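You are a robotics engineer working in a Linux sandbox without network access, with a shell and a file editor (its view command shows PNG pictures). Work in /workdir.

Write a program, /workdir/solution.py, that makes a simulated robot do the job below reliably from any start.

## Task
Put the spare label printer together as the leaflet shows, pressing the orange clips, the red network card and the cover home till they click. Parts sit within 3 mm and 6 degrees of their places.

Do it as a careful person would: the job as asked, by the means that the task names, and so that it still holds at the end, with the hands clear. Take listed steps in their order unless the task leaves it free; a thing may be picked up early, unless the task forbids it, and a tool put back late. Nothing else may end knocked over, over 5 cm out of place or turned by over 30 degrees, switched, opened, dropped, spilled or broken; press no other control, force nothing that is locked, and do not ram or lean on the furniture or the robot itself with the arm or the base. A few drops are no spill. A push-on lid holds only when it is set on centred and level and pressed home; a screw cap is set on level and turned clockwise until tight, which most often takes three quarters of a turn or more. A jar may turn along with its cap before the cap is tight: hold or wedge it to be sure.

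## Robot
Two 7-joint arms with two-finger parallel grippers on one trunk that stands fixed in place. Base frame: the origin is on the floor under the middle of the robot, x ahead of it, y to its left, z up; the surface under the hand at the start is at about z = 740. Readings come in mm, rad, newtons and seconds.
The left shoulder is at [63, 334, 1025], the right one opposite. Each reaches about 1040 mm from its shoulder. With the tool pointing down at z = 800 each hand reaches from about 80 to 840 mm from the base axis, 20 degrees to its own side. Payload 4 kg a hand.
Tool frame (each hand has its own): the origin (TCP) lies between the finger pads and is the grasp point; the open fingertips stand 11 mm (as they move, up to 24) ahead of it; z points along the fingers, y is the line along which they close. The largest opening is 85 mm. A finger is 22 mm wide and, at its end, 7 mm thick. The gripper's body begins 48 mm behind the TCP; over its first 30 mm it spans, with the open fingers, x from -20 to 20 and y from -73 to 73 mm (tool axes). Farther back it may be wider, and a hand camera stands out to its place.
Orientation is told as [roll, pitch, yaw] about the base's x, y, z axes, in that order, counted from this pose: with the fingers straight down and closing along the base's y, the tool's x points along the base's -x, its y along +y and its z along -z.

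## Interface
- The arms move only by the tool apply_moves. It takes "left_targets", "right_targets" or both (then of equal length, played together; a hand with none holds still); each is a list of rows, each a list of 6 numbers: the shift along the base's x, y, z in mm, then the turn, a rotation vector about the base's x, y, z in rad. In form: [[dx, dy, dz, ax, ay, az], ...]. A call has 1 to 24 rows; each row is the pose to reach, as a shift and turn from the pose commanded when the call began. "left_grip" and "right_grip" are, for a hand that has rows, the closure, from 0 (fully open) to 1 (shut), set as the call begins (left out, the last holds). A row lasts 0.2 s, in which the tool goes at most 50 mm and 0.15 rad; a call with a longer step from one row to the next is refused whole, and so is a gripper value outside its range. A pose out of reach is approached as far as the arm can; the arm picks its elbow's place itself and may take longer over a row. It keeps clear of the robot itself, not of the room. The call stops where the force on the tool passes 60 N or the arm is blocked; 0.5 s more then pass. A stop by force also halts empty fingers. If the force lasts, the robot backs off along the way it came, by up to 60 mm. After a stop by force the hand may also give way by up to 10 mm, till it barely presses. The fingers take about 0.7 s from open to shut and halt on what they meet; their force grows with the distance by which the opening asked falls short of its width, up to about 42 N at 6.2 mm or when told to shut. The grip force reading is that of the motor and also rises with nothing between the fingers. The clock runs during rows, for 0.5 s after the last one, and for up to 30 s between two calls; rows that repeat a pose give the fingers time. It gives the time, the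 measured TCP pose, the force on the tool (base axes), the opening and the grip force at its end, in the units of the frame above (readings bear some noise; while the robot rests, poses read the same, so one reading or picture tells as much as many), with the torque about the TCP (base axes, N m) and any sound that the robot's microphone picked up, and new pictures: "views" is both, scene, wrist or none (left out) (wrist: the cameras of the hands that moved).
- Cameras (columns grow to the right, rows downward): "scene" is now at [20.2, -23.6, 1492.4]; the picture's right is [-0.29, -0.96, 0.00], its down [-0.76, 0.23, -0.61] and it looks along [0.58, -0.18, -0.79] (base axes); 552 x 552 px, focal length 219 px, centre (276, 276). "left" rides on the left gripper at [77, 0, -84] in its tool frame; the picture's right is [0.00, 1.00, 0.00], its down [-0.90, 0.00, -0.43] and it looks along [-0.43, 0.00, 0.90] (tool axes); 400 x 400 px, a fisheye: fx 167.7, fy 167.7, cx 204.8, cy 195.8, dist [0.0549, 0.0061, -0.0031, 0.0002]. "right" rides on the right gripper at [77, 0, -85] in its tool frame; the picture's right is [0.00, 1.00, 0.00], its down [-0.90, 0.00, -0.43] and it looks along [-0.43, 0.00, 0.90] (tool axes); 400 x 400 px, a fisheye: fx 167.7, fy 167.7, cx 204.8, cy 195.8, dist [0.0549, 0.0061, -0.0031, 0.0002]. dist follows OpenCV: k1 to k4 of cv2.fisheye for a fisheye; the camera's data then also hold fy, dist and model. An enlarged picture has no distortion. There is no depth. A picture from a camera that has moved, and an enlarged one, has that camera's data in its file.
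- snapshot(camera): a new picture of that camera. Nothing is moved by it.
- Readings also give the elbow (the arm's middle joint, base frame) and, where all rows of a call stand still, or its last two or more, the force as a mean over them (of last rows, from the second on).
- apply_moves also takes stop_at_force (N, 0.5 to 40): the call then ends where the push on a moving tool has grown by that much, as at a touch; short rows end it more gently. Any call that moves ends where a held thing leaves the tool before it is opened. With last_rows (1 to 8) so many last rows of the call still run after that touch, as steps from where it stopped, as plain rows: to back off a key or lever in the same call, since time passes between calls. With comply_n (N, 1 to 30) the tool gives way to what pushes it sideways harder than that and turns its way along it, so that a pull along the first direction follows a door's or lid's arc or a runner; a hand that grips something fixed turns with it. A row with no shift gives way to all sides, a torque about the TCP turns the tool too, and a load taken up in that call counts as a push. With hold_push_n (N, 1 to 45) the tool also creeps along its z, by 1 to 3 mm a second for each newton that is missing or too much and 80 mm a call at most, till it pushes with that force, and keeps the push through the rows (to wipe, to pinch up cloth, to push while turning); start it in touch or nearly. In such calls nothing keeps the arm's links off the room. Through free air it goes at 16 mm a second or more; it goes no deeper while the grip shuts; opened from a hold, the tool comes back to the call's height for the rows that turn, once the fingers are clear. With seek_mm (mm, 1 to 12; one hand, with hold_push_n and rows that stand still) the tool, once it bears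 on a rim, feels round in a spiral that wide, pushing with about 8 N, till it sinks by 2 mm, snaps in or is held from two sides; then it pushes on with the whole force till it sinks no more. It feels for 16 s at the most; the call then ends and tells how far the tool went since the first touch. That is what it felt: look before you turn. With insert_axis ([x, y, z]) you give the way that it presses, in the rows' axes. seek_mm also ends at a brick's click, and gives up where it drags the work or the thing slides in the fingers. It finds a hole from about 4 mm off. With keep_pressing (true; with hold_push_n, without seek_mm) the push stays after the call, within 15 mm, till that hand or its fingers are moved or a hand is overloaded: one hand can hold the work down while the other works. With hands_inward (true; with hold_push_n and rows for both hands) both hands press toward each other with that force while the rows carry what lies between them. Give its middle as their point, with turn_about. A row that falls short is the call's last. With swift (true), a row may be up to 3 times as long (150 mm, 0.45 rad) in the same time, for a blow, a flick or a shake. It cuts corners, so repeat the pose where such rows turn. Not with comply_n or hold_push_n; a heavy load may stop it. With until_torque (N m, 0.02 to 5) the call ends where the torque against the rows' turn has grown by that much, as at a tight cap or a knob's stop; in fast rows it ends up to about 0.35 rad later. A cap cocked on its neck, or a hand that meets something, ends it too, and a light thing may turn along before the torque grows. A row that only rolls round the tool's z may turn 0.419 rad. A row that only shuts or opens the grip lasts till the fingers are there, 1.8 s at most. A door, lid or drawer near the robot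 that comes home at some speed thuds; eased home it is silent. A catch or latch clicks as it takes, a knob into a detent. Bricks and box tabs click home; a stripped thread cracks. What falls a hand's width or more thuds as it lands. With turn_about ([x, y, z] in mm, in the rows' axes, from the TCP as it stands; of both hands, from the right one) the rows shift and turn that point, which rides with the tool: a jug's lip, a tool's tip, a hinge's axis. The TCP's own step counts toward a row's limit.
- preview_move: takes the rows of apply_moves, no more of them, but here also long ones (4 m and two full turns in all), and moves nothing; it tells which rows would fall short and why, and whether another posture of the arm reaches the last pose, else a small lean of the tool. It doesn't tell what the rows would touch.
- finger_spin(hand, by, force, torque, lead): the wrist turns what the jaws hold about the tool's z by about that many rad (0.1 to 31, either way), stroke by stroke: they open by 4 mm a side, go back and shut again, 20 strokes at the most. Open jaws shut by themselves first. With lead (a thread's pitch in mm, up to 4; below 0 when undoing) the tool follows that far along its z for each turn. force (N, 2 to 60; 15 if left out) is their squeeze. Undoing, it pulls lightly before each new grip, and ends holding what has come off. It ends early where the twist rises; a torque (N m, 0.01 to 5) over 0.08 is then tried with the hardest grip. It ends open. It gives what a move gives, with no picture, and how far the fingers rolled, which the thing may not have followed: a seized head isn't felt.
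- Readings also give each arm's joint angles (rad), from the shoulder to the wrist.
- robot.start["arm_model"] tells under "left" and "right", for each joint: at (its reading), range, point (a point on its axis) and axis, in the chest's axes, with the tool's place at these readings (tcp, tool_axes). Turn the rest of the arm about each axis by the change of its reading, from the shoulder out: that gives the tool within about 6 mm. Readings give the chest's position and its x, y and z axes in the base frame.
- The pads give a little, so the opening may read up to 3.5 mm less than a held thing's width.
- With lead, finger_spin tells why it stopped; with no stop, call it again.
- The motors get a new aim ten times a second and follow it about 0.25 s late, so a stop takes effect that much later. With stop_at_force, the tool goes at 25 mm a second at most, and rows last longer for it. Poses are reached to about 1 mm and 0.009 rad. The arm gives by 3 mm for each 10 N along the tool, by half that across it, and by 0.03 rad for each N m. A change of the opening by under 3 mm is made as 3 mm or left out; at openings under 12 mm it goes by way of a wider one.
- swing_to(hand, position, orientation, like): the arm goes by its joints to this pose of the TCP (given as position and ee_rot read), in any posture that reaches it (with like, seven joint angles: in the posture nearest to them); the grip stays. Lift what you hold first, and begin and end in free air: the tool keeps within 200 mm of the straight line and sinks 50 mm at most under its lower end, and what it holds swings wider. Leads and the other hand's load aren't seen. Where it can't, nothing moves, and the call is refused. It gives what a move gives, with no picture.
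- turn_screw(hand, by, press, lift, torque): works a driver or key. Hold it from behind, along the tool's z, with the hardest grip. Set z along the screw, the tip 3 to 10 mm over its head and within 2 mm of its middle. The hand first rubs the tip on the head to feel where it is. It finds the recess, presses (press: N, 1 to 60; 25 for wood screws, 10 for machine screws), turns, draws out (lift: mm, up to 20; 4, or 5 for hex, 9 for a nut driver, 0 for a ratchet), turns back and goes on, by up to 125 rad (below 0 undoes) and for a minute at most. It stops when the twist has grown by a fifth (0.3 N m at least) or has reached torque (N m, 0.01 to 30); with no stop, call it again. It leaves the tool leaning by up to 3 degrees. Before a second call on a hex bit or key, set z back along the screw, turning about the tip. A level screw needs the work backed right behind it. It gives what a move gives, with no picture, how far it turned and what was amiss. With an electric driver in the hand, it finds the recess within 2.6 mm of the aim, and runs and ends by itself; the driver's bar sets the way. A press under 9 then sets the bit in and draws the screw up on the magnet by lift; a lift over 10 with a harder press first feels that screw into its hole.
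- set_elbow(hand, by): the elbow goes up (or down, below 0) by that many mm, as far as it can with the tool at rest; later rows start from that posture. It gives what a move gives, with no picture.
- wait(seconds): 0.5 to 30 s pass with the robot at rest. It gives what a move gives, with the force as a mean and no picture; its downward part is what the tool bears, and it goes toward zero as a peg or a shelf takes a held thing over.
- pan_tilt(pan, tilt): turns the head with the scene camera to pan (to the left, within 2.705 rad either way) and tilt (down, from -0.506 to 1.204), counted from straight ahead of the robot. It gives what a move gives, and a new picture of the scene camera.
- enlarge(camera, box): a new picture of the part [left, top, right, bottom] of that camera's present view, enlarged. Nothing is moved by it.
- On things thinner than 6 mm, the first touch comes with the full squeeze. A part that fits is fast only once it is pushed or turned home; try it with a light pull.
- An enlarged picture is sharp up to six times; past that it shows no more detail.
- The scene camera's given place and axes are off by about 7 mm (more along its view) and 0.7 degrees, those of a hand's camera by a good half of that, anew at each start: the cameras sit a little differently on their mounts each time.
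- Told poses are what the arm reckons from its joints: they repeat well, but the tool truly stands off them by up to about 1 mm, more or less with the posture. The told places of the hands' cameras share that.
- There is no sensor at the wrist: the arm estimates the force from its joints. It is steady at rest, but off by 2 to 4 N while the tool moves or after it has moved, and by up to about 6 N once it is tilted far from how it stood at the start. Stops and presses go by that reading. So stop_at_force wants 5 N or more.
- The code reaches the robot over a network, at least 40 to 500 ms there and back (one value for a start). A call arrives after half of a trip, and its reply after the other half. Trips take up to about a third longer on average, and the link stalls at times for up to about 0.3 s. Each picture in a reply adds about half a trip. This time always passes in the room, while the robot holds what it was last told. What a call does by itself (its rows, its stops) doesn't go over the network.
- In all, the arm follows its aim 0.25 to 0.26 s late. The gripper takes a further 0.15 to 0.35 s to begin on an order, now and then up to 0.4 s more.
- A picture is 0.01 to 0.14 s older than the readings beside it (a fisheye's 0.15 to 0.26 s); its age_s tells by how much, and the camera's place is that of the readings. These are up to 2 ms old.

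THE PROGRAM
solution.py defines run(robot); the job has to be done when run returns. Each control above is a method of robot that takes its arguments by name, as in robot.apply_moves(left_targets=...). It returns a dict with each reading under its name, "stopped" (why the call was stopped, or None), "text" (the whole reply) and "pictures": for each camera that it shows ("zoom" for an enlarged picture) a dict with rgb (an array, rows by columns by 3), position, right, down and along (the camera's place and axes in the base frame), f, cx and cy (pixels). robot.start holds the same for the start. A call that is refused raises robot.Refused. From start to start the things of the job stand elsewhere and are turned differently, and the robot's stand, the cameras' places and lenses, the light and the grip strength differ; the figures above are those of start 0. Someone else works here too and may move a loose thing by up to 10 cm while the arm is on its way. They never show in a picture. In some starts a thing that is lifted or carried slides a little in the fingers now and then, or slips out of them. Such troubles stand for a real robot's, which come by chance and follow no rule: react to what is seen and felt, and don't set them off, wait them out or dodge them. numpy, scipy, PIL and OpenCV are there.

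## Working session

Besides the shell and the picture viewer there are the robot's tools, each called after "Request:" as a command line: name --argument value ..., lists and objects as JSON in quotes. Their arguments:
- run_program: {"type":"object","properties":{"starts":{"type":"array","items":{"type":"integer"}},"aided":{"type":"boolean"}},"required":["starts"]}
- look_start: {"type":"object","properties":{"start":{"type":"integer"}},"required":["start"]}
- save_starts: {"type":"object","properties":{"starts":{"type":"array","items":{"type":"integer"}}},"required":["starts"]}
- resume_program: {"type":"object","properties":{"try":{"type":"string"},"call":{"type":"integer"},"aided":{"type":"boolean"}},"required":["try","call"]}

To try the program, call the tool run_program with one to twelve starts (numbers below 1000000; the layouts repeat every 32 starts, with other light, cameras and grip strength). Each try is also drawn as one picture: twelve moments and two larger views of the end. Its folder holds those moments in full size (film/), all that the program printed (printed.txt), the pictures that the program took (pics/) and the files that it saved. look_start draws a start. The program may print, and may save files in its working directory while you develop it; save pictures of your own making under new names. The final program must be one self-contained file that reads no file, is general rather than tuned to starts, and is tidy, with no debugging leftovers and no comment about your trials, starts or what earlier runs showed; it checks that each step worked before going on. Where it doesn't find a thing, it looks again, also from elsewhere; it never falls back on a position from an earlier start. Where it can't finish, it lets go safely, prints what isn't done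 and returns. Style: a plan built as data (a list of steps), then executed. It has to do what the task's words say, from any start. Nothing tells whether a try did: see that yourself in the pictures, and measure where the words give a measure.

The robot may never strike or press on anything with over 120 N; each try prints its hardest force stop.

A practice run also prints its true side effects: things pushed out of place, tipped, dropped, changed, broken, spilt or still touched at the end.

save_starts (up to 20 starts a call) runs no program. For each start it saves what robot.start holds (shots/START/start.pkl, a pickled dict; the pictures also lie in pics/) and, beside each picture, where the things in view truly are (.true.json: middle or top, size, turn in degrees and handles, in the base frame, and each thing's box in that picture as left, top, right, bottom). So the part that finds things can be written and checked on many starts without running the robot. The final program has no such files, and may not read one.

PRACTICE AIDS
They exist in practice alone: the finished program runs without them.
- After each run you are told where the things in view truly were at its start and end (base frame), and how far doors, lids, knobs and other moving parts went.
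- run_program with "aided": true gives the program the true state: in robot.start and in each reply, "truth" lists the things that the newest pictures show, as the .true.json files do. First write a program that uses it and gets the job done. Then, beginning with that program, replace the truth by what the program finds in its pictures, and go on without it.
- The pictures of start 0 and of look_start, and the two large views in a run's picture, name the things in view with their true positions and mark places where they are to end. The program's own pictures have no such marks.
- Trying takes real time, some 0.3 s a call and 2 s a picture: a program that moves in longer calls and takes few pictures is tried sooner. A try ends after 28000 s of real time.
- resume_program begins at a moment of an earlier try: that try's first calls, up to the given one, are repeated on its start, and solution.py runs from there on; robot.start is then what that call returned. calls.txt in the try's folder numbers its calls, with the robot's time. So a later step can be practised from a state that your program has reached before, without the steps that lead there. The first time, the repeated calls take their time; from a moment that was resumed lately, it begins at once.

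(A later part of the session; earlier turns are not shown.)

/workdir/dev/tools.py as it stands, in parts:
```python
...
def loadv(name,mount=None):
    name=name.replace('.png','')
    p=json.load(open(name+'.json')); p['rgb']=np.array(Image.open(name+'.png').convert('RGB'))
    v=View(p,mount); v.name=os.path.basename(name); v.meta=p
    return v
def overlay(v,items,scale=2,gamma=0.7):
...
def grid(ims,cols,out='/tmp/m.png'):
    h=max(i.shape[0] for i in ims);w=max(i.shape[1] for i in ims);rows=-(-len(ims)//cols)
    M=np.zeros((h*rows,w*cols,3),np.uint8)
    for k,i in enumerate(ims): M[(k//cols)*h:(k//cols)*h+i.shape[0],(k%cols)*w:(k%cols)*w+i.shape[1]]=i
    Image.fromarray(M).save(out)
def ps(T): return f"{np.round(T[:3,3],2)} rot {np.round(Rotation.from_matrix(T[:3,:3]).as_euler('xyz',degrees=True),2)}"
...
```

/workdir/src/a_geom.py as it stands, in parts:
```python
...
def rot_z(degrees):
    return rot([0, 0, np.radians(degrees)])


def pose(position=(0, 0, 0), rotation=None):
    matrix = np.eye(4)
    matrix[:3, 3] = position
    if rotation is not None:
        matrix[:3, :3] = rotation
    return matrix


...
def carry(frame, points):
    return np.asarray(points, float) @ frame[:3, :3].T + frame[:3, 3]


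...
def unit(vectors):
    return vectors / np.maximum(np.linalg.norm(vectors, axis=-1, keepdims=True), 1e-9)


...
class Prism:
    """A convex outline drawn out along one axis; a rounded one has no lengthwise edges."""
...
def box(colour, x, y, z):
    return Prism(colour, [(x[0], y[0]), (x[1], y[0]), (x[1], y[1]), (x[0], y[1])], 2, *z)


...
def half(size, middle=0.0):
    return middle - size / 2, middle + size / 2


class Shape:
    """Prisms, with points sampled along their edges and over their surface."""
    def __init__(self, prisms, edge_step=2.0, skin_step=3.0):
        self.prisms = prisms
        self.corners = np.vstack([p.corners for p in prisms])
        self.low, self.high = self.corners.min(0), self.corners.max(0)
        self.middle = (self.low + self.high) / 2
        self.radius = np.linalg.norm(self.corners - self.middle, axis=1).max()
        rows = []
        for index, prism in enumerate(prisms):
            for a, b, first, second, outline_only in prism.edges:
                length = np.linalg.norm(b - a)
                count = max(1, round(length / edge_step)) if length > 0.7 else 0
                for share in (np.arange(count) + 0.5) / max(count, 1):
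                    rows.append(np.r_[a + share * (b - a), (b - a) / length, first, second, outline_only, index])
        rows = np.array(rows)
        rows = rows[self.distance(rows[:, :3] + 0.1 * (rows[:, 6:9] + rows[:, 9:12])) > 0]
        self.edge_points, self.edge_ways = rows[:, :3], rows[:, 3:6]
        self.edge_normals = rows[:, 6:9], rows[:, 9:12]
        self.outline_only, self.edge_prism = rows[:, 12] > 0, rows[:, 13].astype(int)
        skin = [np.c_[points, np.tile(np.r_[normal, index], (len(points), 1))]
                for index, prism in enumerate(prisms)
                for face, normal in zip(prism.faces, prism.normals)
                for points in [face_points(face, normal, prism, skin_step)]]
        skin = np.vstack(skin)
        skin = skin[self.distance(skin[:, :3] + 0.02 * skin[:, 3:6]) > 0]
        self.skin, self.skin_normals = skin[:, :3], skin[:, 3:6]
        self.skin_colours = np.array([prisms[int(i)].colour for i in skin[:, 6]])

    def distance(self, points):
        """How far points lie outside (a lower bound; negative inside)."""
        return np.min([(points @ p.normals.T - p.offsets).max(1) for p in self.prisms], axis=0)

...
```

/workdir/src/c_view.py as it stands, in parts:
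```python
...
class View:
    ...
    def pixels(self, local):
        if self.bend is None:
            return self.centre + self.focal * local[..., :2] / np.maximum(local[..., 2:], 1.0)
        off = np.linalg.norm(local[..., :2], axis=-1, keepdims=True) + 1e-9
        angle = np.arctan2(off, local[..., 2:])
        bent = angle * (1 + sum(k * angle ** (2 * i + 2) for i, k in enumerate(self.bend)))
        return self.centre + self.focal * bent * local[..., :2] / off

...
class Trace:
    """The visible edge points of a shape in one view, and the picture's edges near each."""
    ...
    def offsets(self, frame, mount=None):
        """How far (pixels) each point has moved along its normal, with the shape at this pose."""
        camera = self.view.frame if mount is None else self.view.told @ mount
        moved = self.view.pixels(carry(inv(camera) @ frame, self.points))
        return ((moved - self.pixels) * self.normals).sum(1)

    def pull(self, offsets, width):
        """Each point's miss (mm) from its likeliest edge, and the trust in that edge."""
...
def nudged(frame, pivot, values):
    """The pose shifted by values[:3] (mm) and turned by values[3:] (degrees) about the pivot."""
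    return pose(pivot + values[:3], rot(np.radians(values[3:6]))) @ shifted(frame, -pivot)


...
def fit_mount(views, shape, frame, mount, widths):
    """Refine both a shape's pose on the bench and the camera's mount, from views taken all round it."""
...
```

```bash
cd /workdir; cat >> dev/tools.py <<'EOF'
def refine_params(build,P,free,sets,widths=(1.5,1,0.6,0.4,0.3,0.3),pvs=(0.4,0.08),mount_prior=(4,0.6),fprior=ON_BENCH,pprior=2.0,step=1.5):
    """sets: list of dict(views,F,M). Refines params, frames, mounts and a small per-camera-position error."""
    for width in widths:
        S=Shape(build(P),step,50)
        # barycentric description
        def pts(prisms):
            out=np.zeros((len(S.edge_points),3))
            for i,(pi,ei,sh) in enumerate(bary):
                e=prisms[pi].edges[ei]; out[i]=e[0]+sh*(e[1]-e[0])
            return out
        bary=[]
        for p,w,pi in zip(S.edge_points,S.edge_ways,S.edge_prism):
            E=S.prisms[pi].edges; a=np.array([e[0] for e in E]); b=np.array([e[1] for e in E])
            t=((p-a)*(b-a)).sum(1)/((b-a)**2).sum(1); d=np.linalg.norm(a+np.clip(t,0,1)[:,None]*(b-a)-p,axis=1); k=d.argmin(); bary.append((pi,k,t[k]))
        p0=pts(S.prisms); dP=[(pts(build({**P,k:P[k]+0.01}))-p0)/0.01 for k in free]
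        n=len(free); prior=[pprior]*n; rows=[]; groups={}
        for s in sets:
            s['o']=len(prior); prior+=list(s.get('fprior',fprior))+[mount_prior[0]]*3+[mount_prior[1]]*3
            s.setdefault('err',{})
            for v in s['views']:
                g=tuple(np.round(v.told[:3,3]/3)); 
                g=next((h for h in s['err'] if np.abs(np.subtract(h,g)).max()<=1),g); v.g=g
                s['err'].setdefault(g,np.zeros(6))
                if (id(s),g) not in groups: groups[(id(s),g)]=len(prior); prior+=[pvs[0]]*3+[pvs[1]]*3
        N=len(prior); prior=np.array(prior,float); cur=np.zeros(N)
        pv=lambda x:pose(x[:3],rot(np.radians(x[3:])))
        for s in sets:
            for v in s['views']:
                e=s['err'][v.g]; v.mount=s['M']@pv(e); t=Trace(v,S,s['F'],2.5*width)
                if not len(t.points): continue
                J=np.zeros((len(t.points),N)); T=inv(v.frame)@s['F']
                for k in range(n): J[:,k]=((v.pixels(carry(T,t.points+0.01*dP[k][t.chosen]))-t.pixels)*t.normals).sum(1)/0.01
                piv=carry(s['F'],S.middle); g=groups[(id(s),v.g)]; cur[g:g+6]=e
                for k in range(6):
                    x=np.eye(6)[k]*0.01
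                    J[:,s['o']+k]=t.offsets(nudged(s['F'],piv,x))/0.01
                    J[:,s['o']+6+k]=J[:,g+k]=t.offsets(s['F'],v.mount@pv(x))/0.01
                rows.append((t,J/t.scale[:,None]))
        x=np.zeros(N)
        for it in range(8):
            A=np.diag(1/prior**2); b=-(x+cur)/prior**2; tr=[]
            for t,J in rows:
                m,w=t.pull(t.scale*(J@x),width); tr.append(w); w=w/max(width,.5)**2/4
                A+=J.T@(w[:,None]*J); b+=J.T@(w*m)
            x+=np.linalg.solve(A,b)
        P={**P,**{k:P[k]+x[i] for i,k in enumerate(free)}}
        for s in sets:
            s['F']=nudged(s['F'],carry(s['F'],S.middle),x[s['o']:s['o']+6]); s['M']=s['M']@pv(x[s['o']+6:s['o']+12])
            for g in s['err']: k=groups[(id(s),g)]; s['err'][g]=s['err'][g]+x[k:k+6]
            for v in s['views']: v.mount=s['M']@pv(s['err'][v.g])
        print(width,'support',np.concatenate(tr).mean().round(3))
    sd=np.sqrt(np.diag(np.linalg.inv(A)))
    print(', '.join(f'{k}={P[k]:.2f}'+(f'(+-{sd[i]:.1f})' if sd[i]>0.25 else '') for i,k in enumerate(free)))
    for s in sets: print(ps(s['F']),'|',ps(s['M']),'| err rms',np.round(np.sqrt(np.mean(np.array(list(s['err'].values()))**2,0)),2))
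    return P
EOF
cat > dev/basefit.py <<'EOF'
exec(open('/workdir/dev/tools.py').read())
def frame4(c,x0,x1,y0,y1,z0,z1,t):
    return [box(c,(x0,x0+t),(y0,y1),(z0,z1)),box(c,(x1-t,x1),(y0,y1),(z0,z1)),box(c,(x0+t,x1-t),(y0,y0+t),(z0,z1)),box(c,(x0+t,x1-t),(y1-t,y1),(z0,z1))]
def build(P):
    globals().update(P)
    L=[box('grey',(-84,84),(-104,104),(0,fz))]
    L+=[box('grey',(-wi,wi),(wy,104),(fz,wz)),box('grey',(-lx1,lx1),(ly0,ly1),(wz,lz))]
    L+=[box('grey',(-sx0,sx0),(-104,fy),(fz,fwz))]
    for s in(-1,1):
        X=lambda a,b:tuple(sorted((s*a,s*b)))
        L+=[box('grey',X(wi,84),(by,104),(fz,wz)),box('grey',X(lx0,lx1),(by,ly0),(wz,lz)),box('grey',X(bx,84),(-104,by),(fz,bz))]
        L+=[box('grey',X(sx0,bx),(-104,sy0),(fz,sz)),box('grey',X(sx0,bx),(sy1,sy2),(fz,sz))]
        fx=X(fl0,fl1) if s<0 else X(fr0,fr1)
        L+=[box('dark',fx,(f0,f1),(fz,fh)),box('dark',fx,(f2,f3),(fz,fh)),box('dark',fx,(f1,f2),(fz,fs))]
        L+=[rod('dark',2,(s*px,py),pr,(fz,ph)),rod('steel',2,(s*px,py),pr2,(ph,ph2),8)]
        L+=frame4('dark',*X(g0,g1),gy0,gy1,fz,gz,gt)
    L+=frame4('dark',-c1,-c0,cy0,cy1,fz,cz,ct)+frame4('dark',b0,b1,by0,by1,fz,bh,bt)
    L+=[rod('dark',0,(r0,rz),rr,(-g0,g0)),rod('dark',0,(r1,rz),rr,(-g0,g0))]
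    L+=[rod('green',2,(bux,buy),bur,(bz,buz),24),rod('yellow',0,(ny,nz),nr,(nx0,nx1)),box('dark',(-wi,nx0),(my0,my1),(fz,mz))]
    return L
P=dict(fz=8,wi=78,wy=98,wz=50,lx0=78.5,lx1=81,ly0=98.5,ly1=101,lz=55,sx0=36,fy=-98,fwz=26,by=-79,bx=45,bz=52,sy0=-97,sy1=-86,sy2=-79,sz=38,
 fl0=40,fl1=52,fr0=40,fr1=52,f0=-65,f1=-58,f2=-51,f3=-44,fh=52,fs=33,px=33,py=-20,pr=5.5,ph=48,pr2=2.5,ph2=58,
 g0=25,g1=49,gy0=16,gy1=84,gz=28,gt=3,c0=52,c1=72,cy0=28,cy1=72,cz=38,ct=3,b0=50,b1=75,by0=21,by1=79,bh=44,bt=3,r0=30,r1=70,rz=25,rr=5,
 bux=65,buy=-92,bur=7,buz=54,ny=-37.5,nz=39,nr=6,nx0=-67,nx1=-61,my0=-44,my1=-31,mz=45)
if __name__=='__main__':
    import pickle
    s1=dict(views=[loadv(f) for f in sorted(glob.glob('runs/006_start11/b?_[0-3].png'))],F=pose([602.27,-320.89,740],rot_z(-90.11)),M=pose([-2.02,1.69,-7.99],rot(np.radians([-0.11,-0.04,0.04]))))
    V=[loadv(f) for f in sorted(glob.glob('runs/008_start12/c*.png'))]
    S=Shape(build(P))
    F,M,s=fit_mount([v for v in V if v.name.endswith('_a')],S,pose([513,-357,740],rot_z(-1)),np.eye(4),(4,3,2,1,1));print(ps(F),ps(M),s)
    s2=dict(views=V,F=F,M=M)
    P=refine_params(build,P,list(P),[s1,s2],widths=(1.5,1.5,1,0.6,0.4))
    pickle.dump((P,{v.name:v.mount for s in(s1,s2) for v in s['views']},s1['F'],s2['F']),open('dev/base.pkl','wb'))
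    S=Shape(build(P),1.0)
    print([v.name for v in V])
    grid([overlay(v,[(S,s2['F'])],1) for v in V[1:21]],5)
EOF
time python3 dev/basefit.py
```

```text
[ 513.2 -358.3  740. ] rot [ 0.01  0.   -1.18] [-0.65  1.6  -6.05] rot [-0.3  -0.26  0.39] 0.5669370373061836
1.5 support 0.753
1.5 support 0.77
1 support 0.73
0.6 support 0.661
0.4 support 0.551
fz=-0.12, wi=82.41, wy=98.33, wz=39.40, lx0=76.07, lx1=80.12, ly0=96.09, ly1=99.63, lz=46.96, sx0=36.01, fy=-97.77, fwz=19.84, by=-79.34, bx=44.91, bz=38.58, sy0=-97.49, sy1=-86.26, sy2=-79.26, sz=25.71, fl0=39.09, fl1=52.93, fr0=39.21, fr1=52.97, f0=-65.06, f1=-57.57, f2=-50.72, f3=-43.21, fh=40.92, fs=24.98, px=33.05, py=-20.09, pr=5.75, ph=36.55, pr2=2.47, ph2=47.73, g0=25.02, g1=48.05, gy0=16.57, gy1=83.60, gz=17.23, gt=1.81, c0=52.45, c1=71.48, cy0=28.54, cy1=71.61, cz=25.73, ct=2.85, b0=49.42, b1=74.73, by0=21.47, by1=78.72, bh=31.67, bt=3.03, r0=27.99, r1=72.07, rz=22.40, rr=4.77, bux=65.15, buy=-92.22, bur=7.63, buz=40.33, ny=-37.60, nz=28.07, nr=6.97, nx0=-65.68, nx1=-60.49, my0=-42.63, my1=-30.18, mz=33.91
[ 602.65 -320.79  740.  ] rot [ 5.000e-02 -0.000e+00 -8.985e+01] | [-2.46 -4.23  2.78] rot [-0.31  0.14 -0.15] | err rms [0.21 0.33 0.15 0.05 0.03 0.02]
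[ 513.32 -358.52  740.  ] rot [ 0.   -0.01 -1.2 ] | [-0.31 -2.97  4.26] rot [-0.24 -0.34  0.36] | err rms [0.18 0.27 0.19 0.04 0.04 0.03]
['c00_a', 'c00_br', 'c00_cl', 'c00_fl', 'c00_fr', 'c00_mid', 'c00_pl', 'c00_sl', 'c00_sr', 'c00_wl', 'c00_wr', 'c01_a', 'c01_cl', 'c01_fl', 'c01_mid', 'c01_pl', 'c01_sl', 'c01_wl', 'c02_a', 'c02_cl', 'c02_fl', 'c02_mid', 'c02_pl', 'c02_sl', 'c02_wl', 'c03_a', 'c04_a', 'c04_br', 'c04_cl', 'c04_fl', 'c04_fr', 'c04_mid', 'c04_pl', 'c04_sl', 'c04_sr', 'c04_wl', 'c04_wr', 'c05_a', 'c05_fl', 'c05_fr', 'c05_pl', 'c05_sl', 'c05_sr', 'c06_a', 'c06_fl', 'c06_fr', 'c06_pl', 'c06_sl', 'c06_sr', 'c07_a', 'c07_sl', 'c07_sr', 'c08_a', 'c08_br', 'c08_cl', 'c08_fl', 'c08_fr', 'c08_mid', 'c08_pl', 'c08_sl', 'c08_sr', 'c08_wl', 'c08_wr', 'c09_a', 'c09_br', 'c09_fr', 'c09_mid', 'c09_sr', 'c09_wr', 'c10_a', 'c10_br', 'c10_fr', 'c10_mid', 'c10_sr', 'c10_wr', 'c11_a', 'c11_br', 'c11_cl', 'c11_fl', 'c11_fr', 'c11_mid', 'c11_pl', 'c11_sl', 'c11_sr', 'c11_wl', 'c11_wr', 'c12_a', 'c12_br', 'c12_cl', 'c12_mid', 'c12_wl', 'c12_wr', 'c13_a', 'c13_br', 'c13_cl', 'c13_mid', 'c13_wl', 'c13_wr', 'c14_a']
real	0m40.489s
user	0m52.161s
sys	0m0.806s
```

View /tmp/m.png

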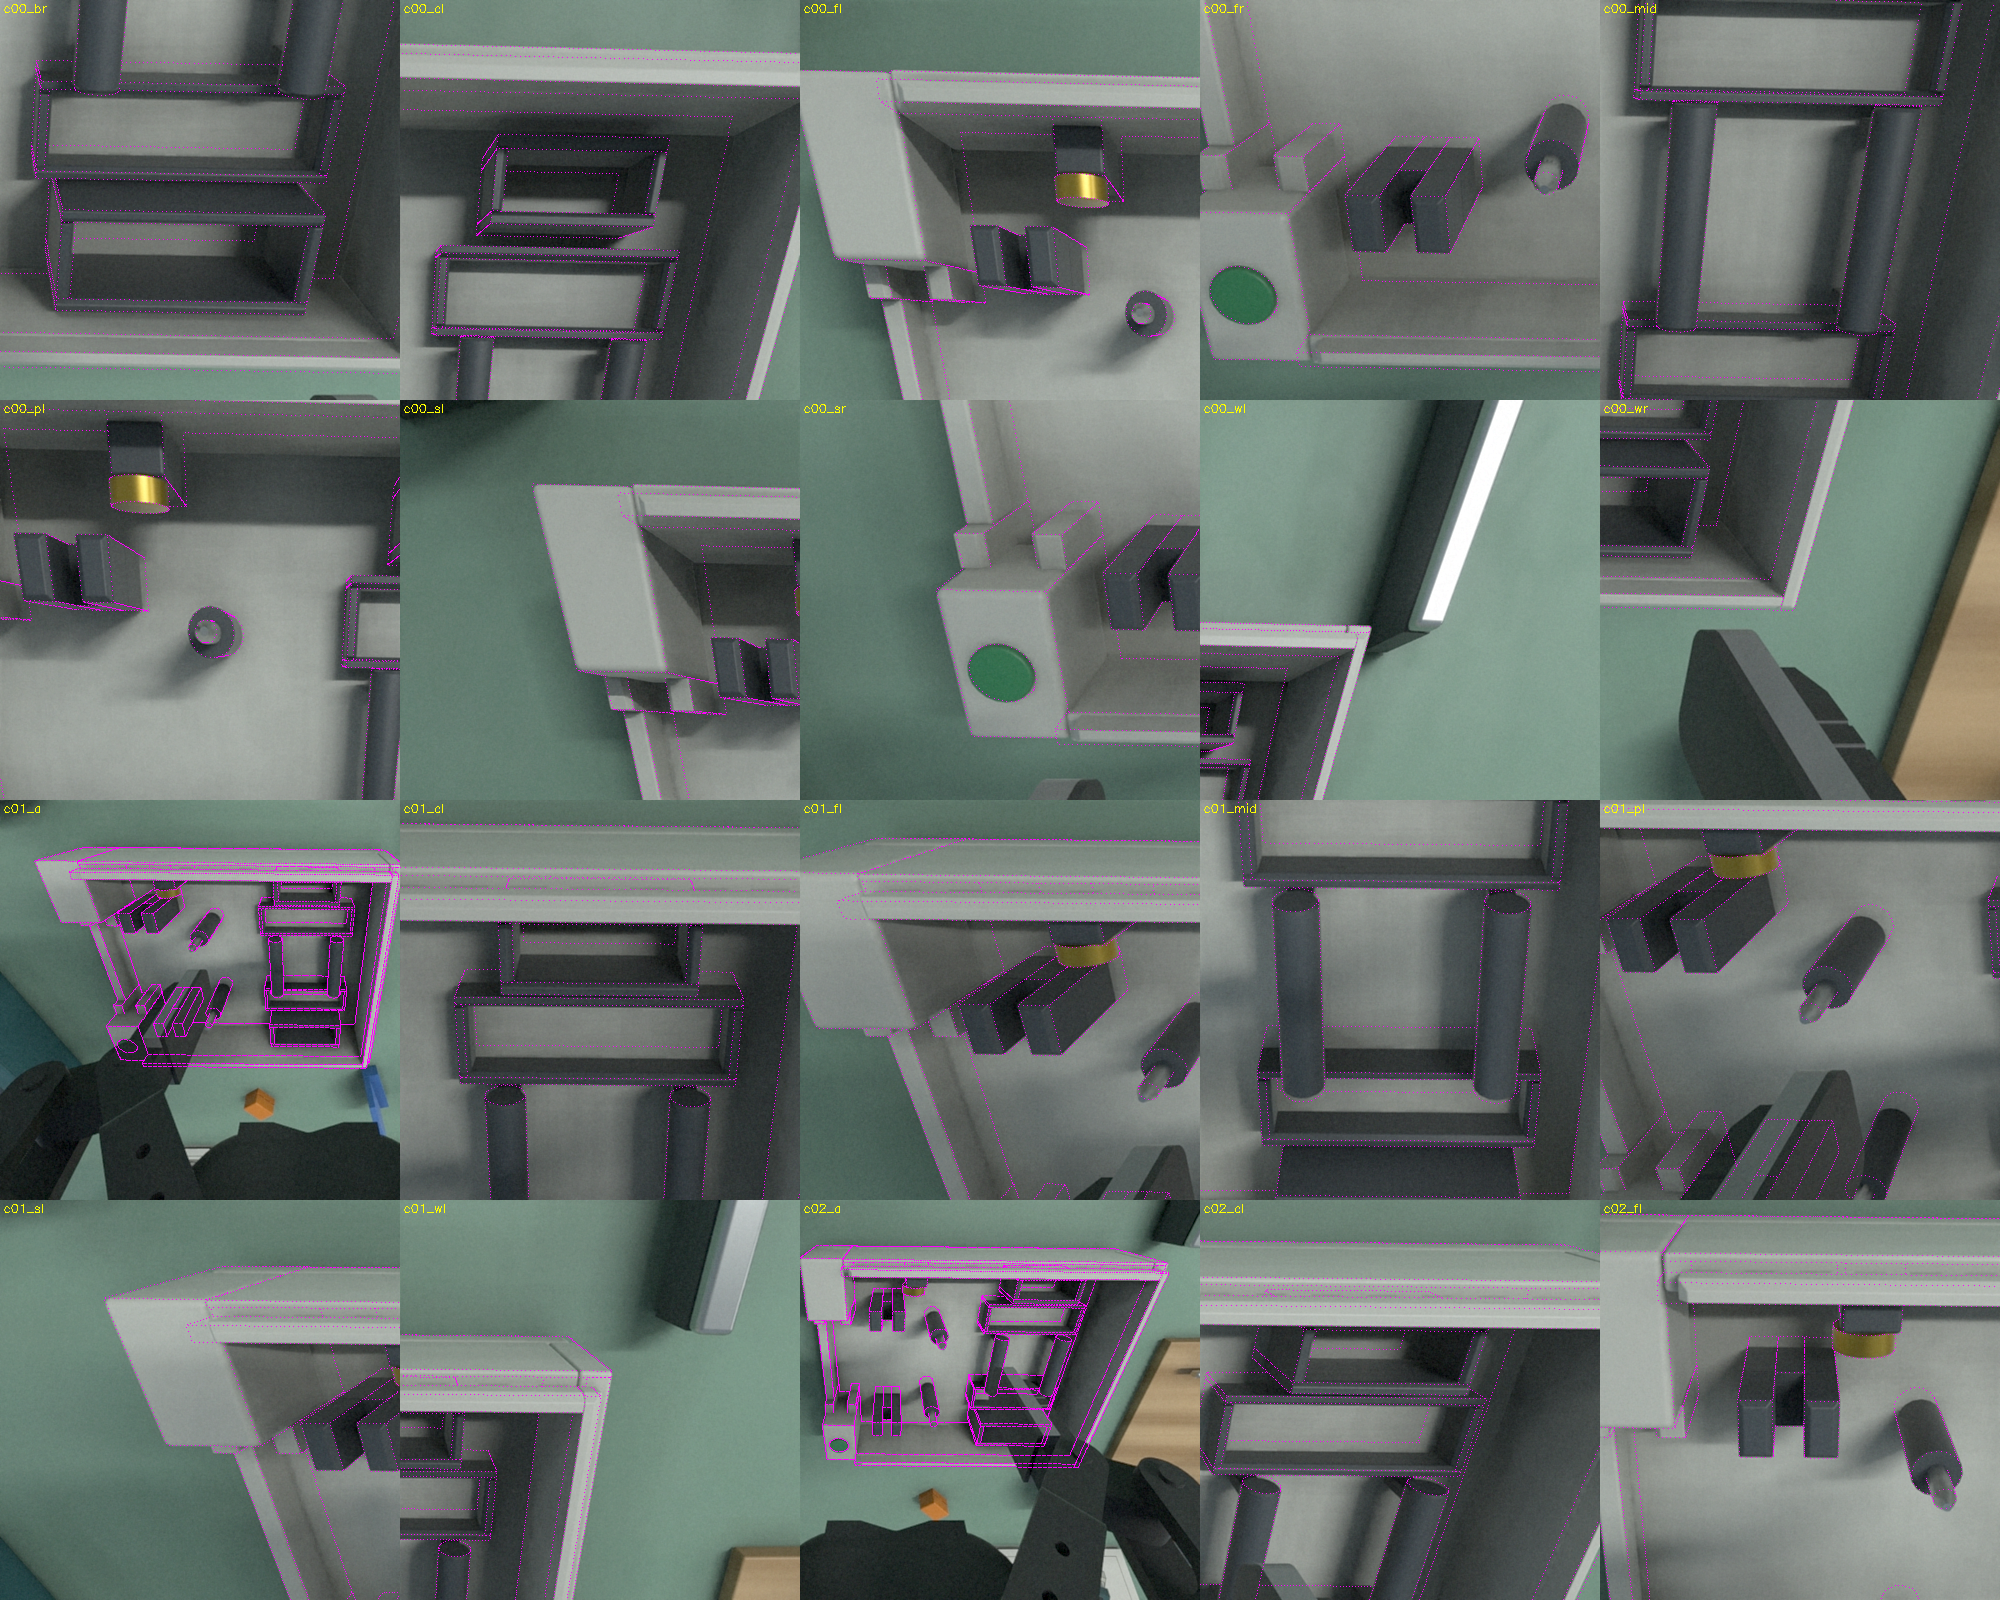

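```bash
cd /workdir; cat > /tmp/t3.py <<'EOF'
exec(open('/workdir/dev/basefit.py').read().split("if __name__")[0])
import pickle
P,mounts,F1,F2=pickle.load(open('dev/base.pkl','rb'))
V1=[loadv(f) for f in sorted(glob.glob('runs/006_start11/b?_[0-3].png'))]
V2=[loadv(f) for f in sorted(glob.glob('runs/008_start12/c*.png'))]
for k in 'wz lz fwz bz sz fh fs ph ph2 gz cz bh rz buz nz mz'.split(): P[k]+=2.5
P.update(fz=8,wi=77,wy=97,gt=3)
up=2.5*np.array([0,-0.43,-0.9])*1
s1=dict(views=V1,F=F1,M=pose(np.array([-2.46,-4.23,2.78])-[0,-.43*2.5,.9*2.5],rot(np.radians([-.31,.14,-.15]))))
s2=dict(views=V2,F=F2,M=pose(np.array([-.31,-2.97,4.26])-[0,-.43*2.5,.9*2.5],rot(np.radians([-.24,-.34,.36]))))
P=refine_params(build,P,list(P),[s1,s2],widths=(1.0,0.8,0.6,0.4,0.3,0.3))
pickle.dump((P,{v.name:v.mount for s in(s1,s2) for v in s['views']},s1['F'],s2['F']),open('dev/base2.pkl','wb'))
S=Shape(build(P),1.0)
V={v.name:v for v in V2}
grid([overlay(V[n],[(S,s2['F'])],2) for n in ('c03_a','c07_sl','c02_wl','c02_fl','c05_fr','c12_wr')],3)
EOF
time python3 /tmp/t3.py
```

```text
1.0 support 0.747
0.8 support 0.707
0.6 support 0.604
0.4 support 0.615
0.3 support 0.518
0.3 support 0.523
fz=-0.03, wi=79.67, wy=98.39, wz=39.19, lx0=76.02, lx1=79.86, ly0=96.05, ly1=99.45, lz=46.81, sx0=36.01, fy=-97.74, fwz=19.62, by=-79.28, bx=44.95, bz=38.37, sy0=-97.42, sy1=-86.23, sy2=-79.20, sz=25.56, fl0=39.08, fl1=52.91, fr0=39.19, fr1=52.95, f0=-65.02, f1=-57.53, f2=-50.68, f3=-43.18, fh=40.72, fs=24.75, px=33.03, py=-20.06, pr=5.74, ph=36.36, pr2=2.46, ph2=47.61, g0=24.91, g1=48.08, gy0=16.50, gy1=83.73, gz=16.53, gt=2.92, c0=52.40, c1=71.42, cy0=28.52, cy1=71.61, cz=25.55, ct=2.85, b0=49.39, b1=74.68, by0=21.48, by1=78.71, bh=31.49, bt=3.05, r0=28.00, r1=72.06, rz=22.15, rr=4.77, bux=65.13, buy=-92.17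, bur=7.63, buz=40.15, ny=-37.57, nz=27.87, nr=6.98, nx0=-65.62, nx1=-60.47, my0=-42.63, my1=-30.10, mz=33.62
[ 602.64 -320.83  740.  ] rot [  0.09  -0.   -89.91] | [-2.33 -4.38  3.01] rot [-0.34  0.1  -0.11] | err rms [0.15 0.31 0.13 0.04 0.02 0.01]
[ 513.33 -358.59  740.  ] rot [ 0.01  0.   -1.23] | [-0.28 -2.98  4.55] rot [-0.22 -0.35  0.39] | err rms [0.18 0.23 0.18 0.03 0.04 0.02]
real	0m49.750s
user	1m3.437s
sys	0m0.887s
```

View /tmp/m.png

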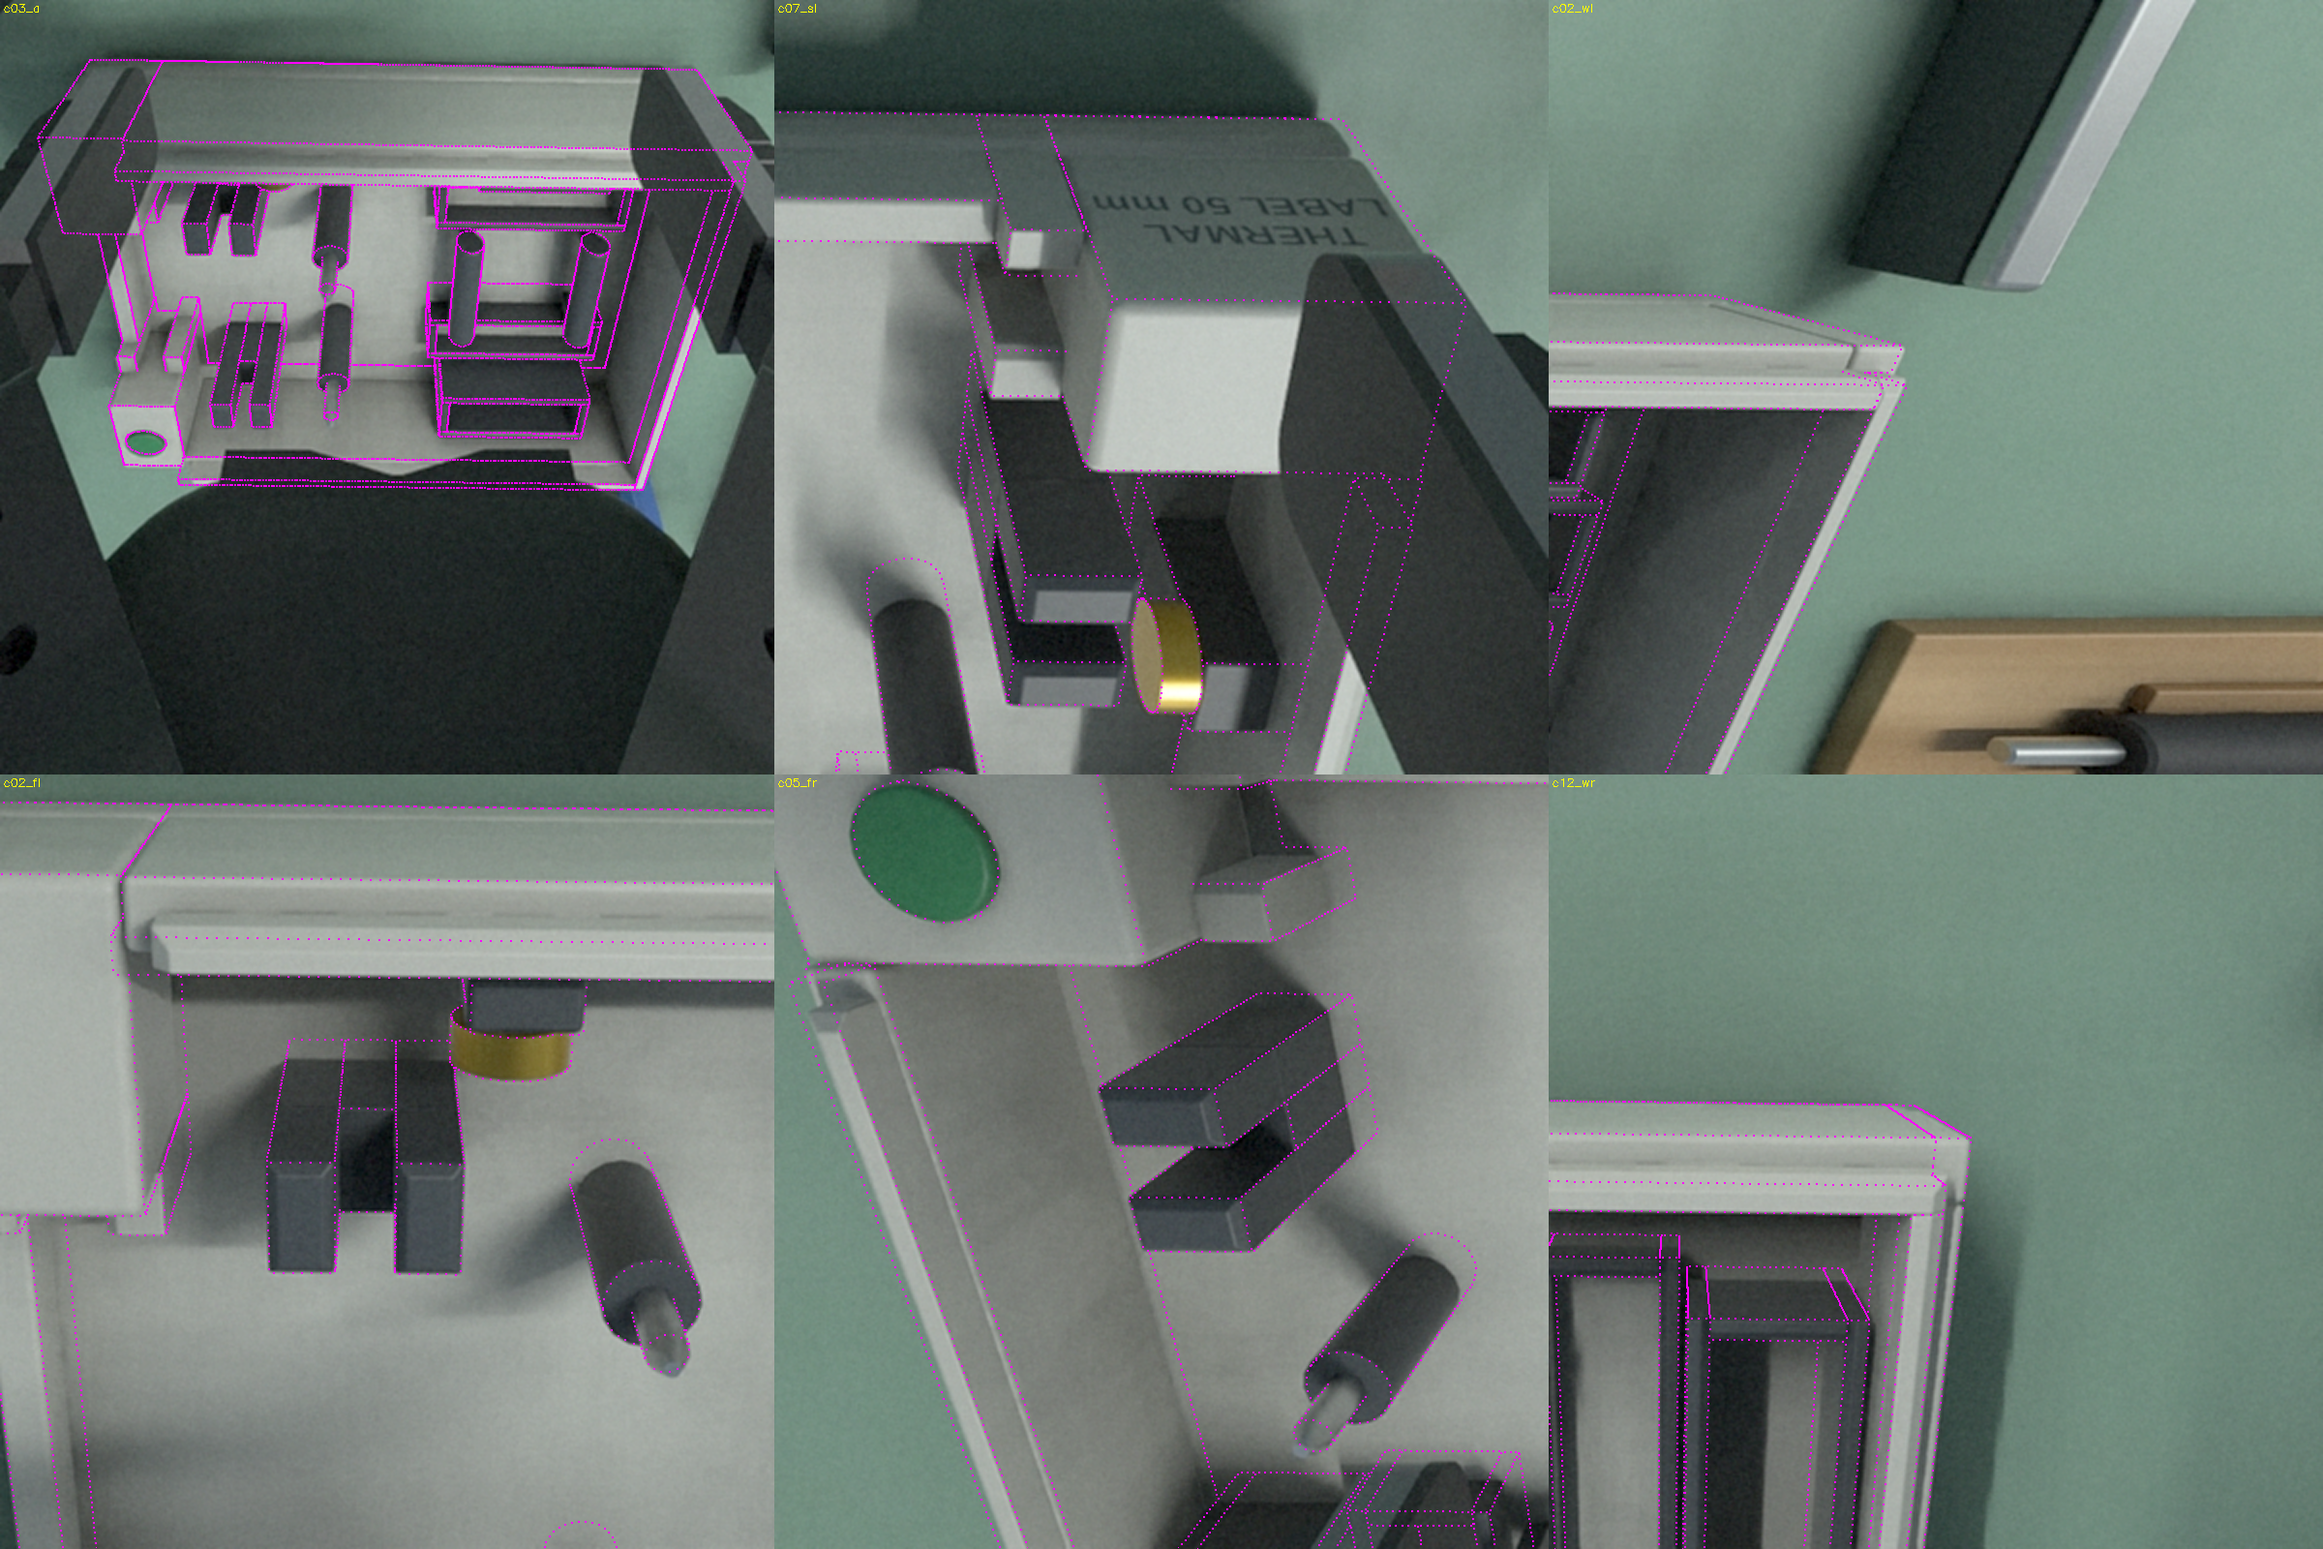

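```bash
cd /workdir; python3 - <<'EOF'
s=open('src/a_geom.py').read()
s=s.replace("""        rows = rows[self.distance(rows[:, :3] + 0.1 * (rows[:, 6:9] + rows[:, 9:12])) > 0]
""","""        rows = rows[self.real_edges(rows[:, :3], rows[:, 6:9], rows[:, 9:12], rows[:, 13].astype(int))]
""")
s=s.replace('''    def distance(self, points):
''','''    def real_edges(self, points, first, second, owners):
        """Which edge points are neither buried nor on a flush joint between prisms of one colour."""
        colours = np.array([p.colour for p in self.prisms] + [""])
        probes = []
        for way in (first + second, first - second, second - first):
            spots = points + 0.1 * unit(way)
            inside = np.array([(spots @ p.normals.T - p.offsets).max(1) < 0 for p in self.prisms])
            probes.append(colours[np.where(inside.any(0), inside.argmax(0), -1)])
        out, left, right = (probe != "" for probe in probes)
        flush = ~out & (left != right) & (np.where(left, probes[1], probes[2]) == colours[owners])
        return ~(flush | (out & left & right) | (out & ((first * second).sum(1) > 0.8)))

    def distance(self, points):
''')
open('src/a_geom.py','w').write(s)
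s=open('dev/basefit.py').read()
s=s.replace("L+=[box('grey',X(wi,84),(by,104),(fz,wz)),box('grey',X(lx0,lx1),(by,ly0),(wz,lz))","L+=[box('grey',X(wi,84),(by,104),(fz,wz)),box('grey',X(lx0,lx1),(lyf,ly0),(wz,lz))")
s=s.replace("box('grey',(-84,84),(-104,104),(0,fz))","box('grey',(-84,84),(-104,104),(0.6,fz))")
open('dev/basefit.py','w').write(s)
EOF
sed -i "s/P.update(fz=8,wi=77,wy=97,gt=3)/P.update(fz=6,wi=78,wy=98,gt=3,lyf=-75.5,lz=48.5)/; s/+=2.5/+=1.5/; s/\*2.5/*1.5/g; s/,2) for n in/,1) for n in/" /tmp/t3.py; time python3 /tmp/t3.py
```

```text
1.0 support 0.736
0.8 support 0.7
0.6 support 0.694
0.4 support 0.646
0.3 support 0.586
0.3 support 0.616
fz=8.83, wi=76.17, wy=96.21, wz=39.76, lx0=76.06, lx1=80.01, ly0=96.04, ly1=99.58, lz=47.25, sx0=35.99, fy=-97.79, fwz=20.07, by=-79.36, bx=44.82, bz=38.89, sy0=-97.65, sy1=-86.30, sy2=-79.18, sz=25.99, fl0=39.04, fl1=52.94, fr0=39.14, fr1=52.98, f0=-65.04, f1=-57.57, f2=-50.69, f3=-43.17, fh=41.17, fs=25.31, px=33.03, py=-20.07, pr=5.79, ph=36.86, pr2=2.45, ph2=48.16, g0=24.92, g1=48.13, gy0=16.40, gy1=83.66, gz=16.99, gt=2.94, c0=52.44, c1=71.51, cy0=28.45, cy1=71.60, cz=26.01, ct=2.86, b0=49.38, b1=74.68, by0=21.38, by1=78.63, bh=31.99, bt=2.99, r0=27.98, r1=72.05, rz=22.65, rr=4.78, bux=65.18, buy=-92.28, bur=7.29, buz=41.31, ny=-37.62, nz=28.34, nr=6.97, nx0=-65.63, nx1=-60.49, my0=-42.69, my1=-30.23, mz=33.77, lyf=-75.51
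[ 602.66 -320.85  740.  ] rot [ 8.000e-02 -1.000e-02 -8.995e+01] | [-2.28 -4.14  2.52] rot [-0.33  0.08 -0.08] | err rms [0.1  0.25 0.13 0.03 0.02 0.01]
[ 513.34 -358.57  740.  ] rot [ 0.01  0.01 -1.22] | [-0.31 -2.76  4.15] rot [-0.22 -0.33  0.39] | err rms [0.13 0.24 0.11 0.02 0.03 0.02]
real	0m36.700s
user	0m48.060s
sys	0m0.608s
```

View /tmp/m.png

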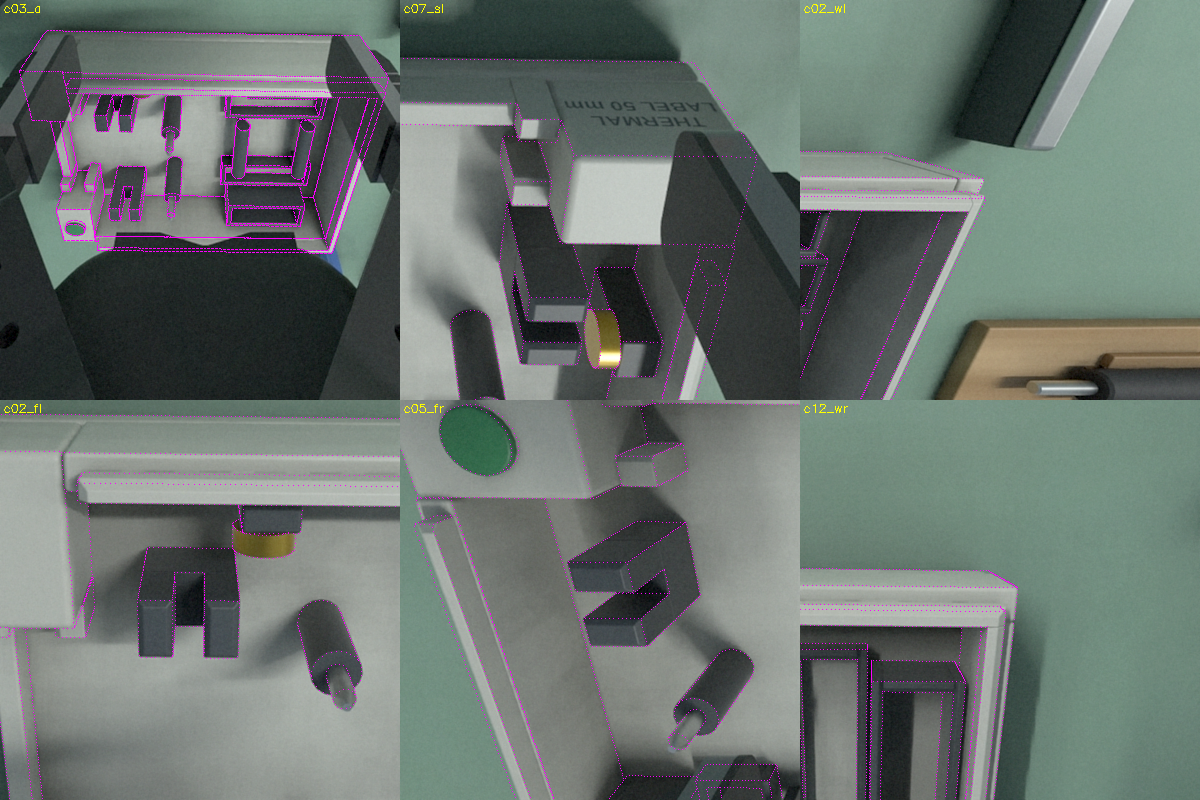

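```bash
cd /workdir; cat > dev/partfit.py <<'EOF'
exec(open('/workdir/dev/tools.py').read())
D='runs/007_start14/'
def views(n): return [loadv(f) for f in sorted(glob.glob(D+n+'[0-3][01].png'))]
def B(fn):
    def build(P):
        globals().update(P); return fn()
    return build
card=B(lambda:[box('red',half(cl),half(cw),(0,ch)),box('yellow',(s0,s1),half(sw),(ch,ch+.05))])
batt=B(lambda:[box('dark',half(w),half(l),(0,z0)),box('yellow',half(w),half(l),(z0,z1)),box('dark',half(w),half(l),(z1,h))])
clip=B(lambda:[box('orange',half(w),half(l),(0,h))])
bar=B(lambda:[box('dark',half(l),half(w),(0,z0)),box('steel',half(l),half(w),(z0,h))])
guide=B(lambda:[box('blue',(-8,8),half(l),(0,fz)),Prism('blue',[(-l/2,fz),(l/2,fz),(l/2,sz),(ty,h),(-ty,h),(-l/2,sz)],0,-8,px)])
head=B(lambda:[box('steel',half(l),(y1,25),(0,t)),box('steel',half(l2),(-25,y1),(0,t2)),box('green',half(gl),(g0,g1),(t,h)),box('pine',half(dl),(d0,d1),(t2,t2+.05))]+[rod('dark',2,(s*hx,hy),hr,(t,t+.05)) for s in(-1,1)])
roller=B(lambda:[rod('dark',0,(0,0),r,(d0,d1)),rod('steel',0,(0,0),r2,(g1,d0),10),rod('steel',0,(0,0),r2,(d1,e),10),rod('grey',0,(0,0),gr,(g0,g1))])
roll=B(lambda:[rod('grey',0,(0,0),r,half(w),32),rod('wood',0,(0,0),r2,half(w+.1))])
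cover=B(lambda:[box('teal',half(168),half(183),(0,h)),box('teal',half(hl,hx),half(hw,hy),(h,h2)),box('dark',half(wl),(a0,a1),(h,h+.05)),box('dark',half(wl),(b0,b1),(h,h+.05))])
jobs={'card':(card,dict(cl=52,cw=36,ch=12,s0=17,s1=25,sw=28),pose([358,-183,740],rot_z(96))),
'batt':(batt,dict(w=18,l=50,z0=40,z1=50,h=56),pose([446,-249,740],rot_z(-162))),
'clip':(clip,dict(w=20,l=29,h=17),pose([541,-510,740],rot_z(-149))),
'bar':(bar,dict(l=88,w=10,z0=23,h=28),pose([383,-41,740],rot_z(-26))),
'guide':(guide,dict(l=60,fz=10,sz=40,ty=18,h=54,px=-2),pose([591,72,740],rot_z(-113))),
'head':(head,dict(l=82,y1=8,t=6,l2=60,t2=6,gl=44,g0=-4,g1=12,h=22,dl=56,d0=-22,d1=-10,hx=33,hy=17,hr=3.2),pose([468,67,740],rot_z(125))),
'roller':(roller,dict(r=8,d0=-33,d1=39,r2=3,g0=-62.5,g1=-57,e=62.5,gr=9),pose([541,-138,757],rot_z(8-90))),
'roll':(roll,dict(r=29,w=52,r2=13),pose([715,-117,777],rot_z(8-90))),
'cover':(cover,dict(h=45,h2=63,hl=52,hx=0,hw=14,hy=0,wl=100,a0=-65,a1=-22,b0=22,b1=65),pose([679,-677,740],rot_z(-22))),
}
if __name__=='__main__':
    M=np.eye(4)
    for n in('batt','card'):
        b,P,F=jobs[n]; F,M,s=fit_mount(views(n),Shape(b(P),1),F,M,(4,3,2,1,.5,.4));print(n,ps(F),ps(M),s)
    ims=[]
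    for n,(b,P,F) in jobs.items():
        V=views(n);print('==',n)
        for v in V:v.mount=M
        fr=ON_BENCH.copy()
        if n.startswith('roll'):fr[2]=2
        F,s=fit(V,Shape(b(P),1),F,fr)
        st=dict(views=V,F=F,M=M,fprior=fr if not n.startswith('roll') else fr)
        P=refine_params(b,P,list(P),[st],widths=(2,2,1.5,1,.6,.4,.3),mount_prior=(.01,.001),step=1.0)
        ims+=[overlay(v,[(Shape(b(P),1),st['F'])],1) for v in (V[0],V[-1])]
    grid(ims,5)
EOF
time python3 dev/partfit.py | grep -v '^[12.0-9]* support'
```

```text
batt [ 445.06 -249.4   740.  ] rot [   0.      0.   -162.41] [-1.39 -0.5  -0.39] rot [ 0.32 -0.05 -0.04] 0.839937595576349
card [ 357.67 -183.79  740.  ] rot [-0.   -0.   96.27] [-2.26 -0.59 -0.08] rot [0.31 0.22 0.05] 0.8280273982253283
== card
cl=51.64, cw=35.99, ch=12.01, s0=17.09, s1=25.79, sw=28.12
[ 357.7  -183.94  740.  ] rot [-0.   -0.   96.26] | [-2.26 -0.59 -0.08] rot [0.31 0.22 0.05] | err rms [0.1  0.23 0.16 0.03 0.01 0.01]
== batt
w=17.96, l=50.00, z0=39.11, z1=49.55, h=54.61
[ 445.03 -249.4   740.  ] rot [   0.     -0.   -162.43] | [-2.26 -0.59 -0.08] rot [0.31 0.22 0.05] | err rms [0.07 0.24 0.08 0.04 0.01 0.02]
== clip
w=19.87, l=28.67, h=16.21
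[ 540.13 -510.78  740.  ] rot [  -0.      0.   -149.49] | [-2.26 -0.59 -0.08] rot [0.31 0.22 0.05] | err rms [0.06 0.09 0.05 0.01 0.01 0.  ]
== bar
l=87.76, w=9.65, z0=22.67, h=26.15
[382.59 -41.55 740.  ] rot [ -0.    -0.   -25.96] | [-2.26 -0.59 -0.08] rot [0.31 0.22 0.05] | err rms [0.07 0.24 0.15 0.03 0.01 0.02]
== guide
l=60.05, fz=11.42(+-0.4), sz=41.70(+-0.3), ty=18.08, h=53.57, px=-2.03
[590.76  71.87 740.  ] rot [   0.    -0.  -113.1] | [-2.26 -0.59 -0.08] rot [0.31 0.22 0.05] | err rms [0.11 0.24 0.04 0.04 0.02 0.01]
== head
l=82.04, y1=9.42, t=5.34, l2=59.96, t2=5.64, gl=43.74, g0=-2.95, g1=12.86, h=20.99, dl=56.12, d0=-22.02, d1=-10.13, hx=33.20, hy=17.07, hr=3.09
[467.75  66.56 740.  ] rot [ -0.     0.   124.83] | [-2.26 -0.59 -0.08] rot [0.31 0.22 0.05] | err rms [0.06 0.26 0.28 0.03 0.02 0.02]
== roller
r=7.90, d0=-32.56(+-0.9), d1=38.43(+-0.9), r2=2.94, g0=-62.08(+-0.9), g1=-57.16(+-0.9), e=62.37(+-0.9), gr=8.57
[ 540.49 -138.27  757.81] rot [ -0.    -0.   -82.23] | [-2.26 -0.59 -0.08] rot [0.31 0.22 0.05] | err rms [0.11 0.08 0.11 0.02 0.02 0.02]
== roll
r=29.06, w=51.90, r2=13.43
[ 714.86 -117.54  777.69] rot [ -0.    -0.   -82.23] | [-2.26 -0.59 -0.08] rot [0.31 0.22 0.05] | err rms [0.05 0.1  0.17 0.01 0.01 0.01]
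== cover
h=44.29(+-0.3), h2=60.80(+-1.0), hl=53.74(+-0.4), hx=-0.40(+-0.3), hw=14.81, hy=-0.38, wl=100.33, a0=-64.88(+-1.8), a1=-27.60, b0=27.92, b1=65.76(+-1.4)
[ 678.09 -678.49  739.99] rot [  0.    -0.   -22.35] | [-2.26 -0.59 -0.08] rot [0.31 0.22 0.05] | err rms [0.13 0.14 0.07 0.02 0.01 0.01]
real	0m11.103s
user	0m16.230s
sys	0m0.112s
```

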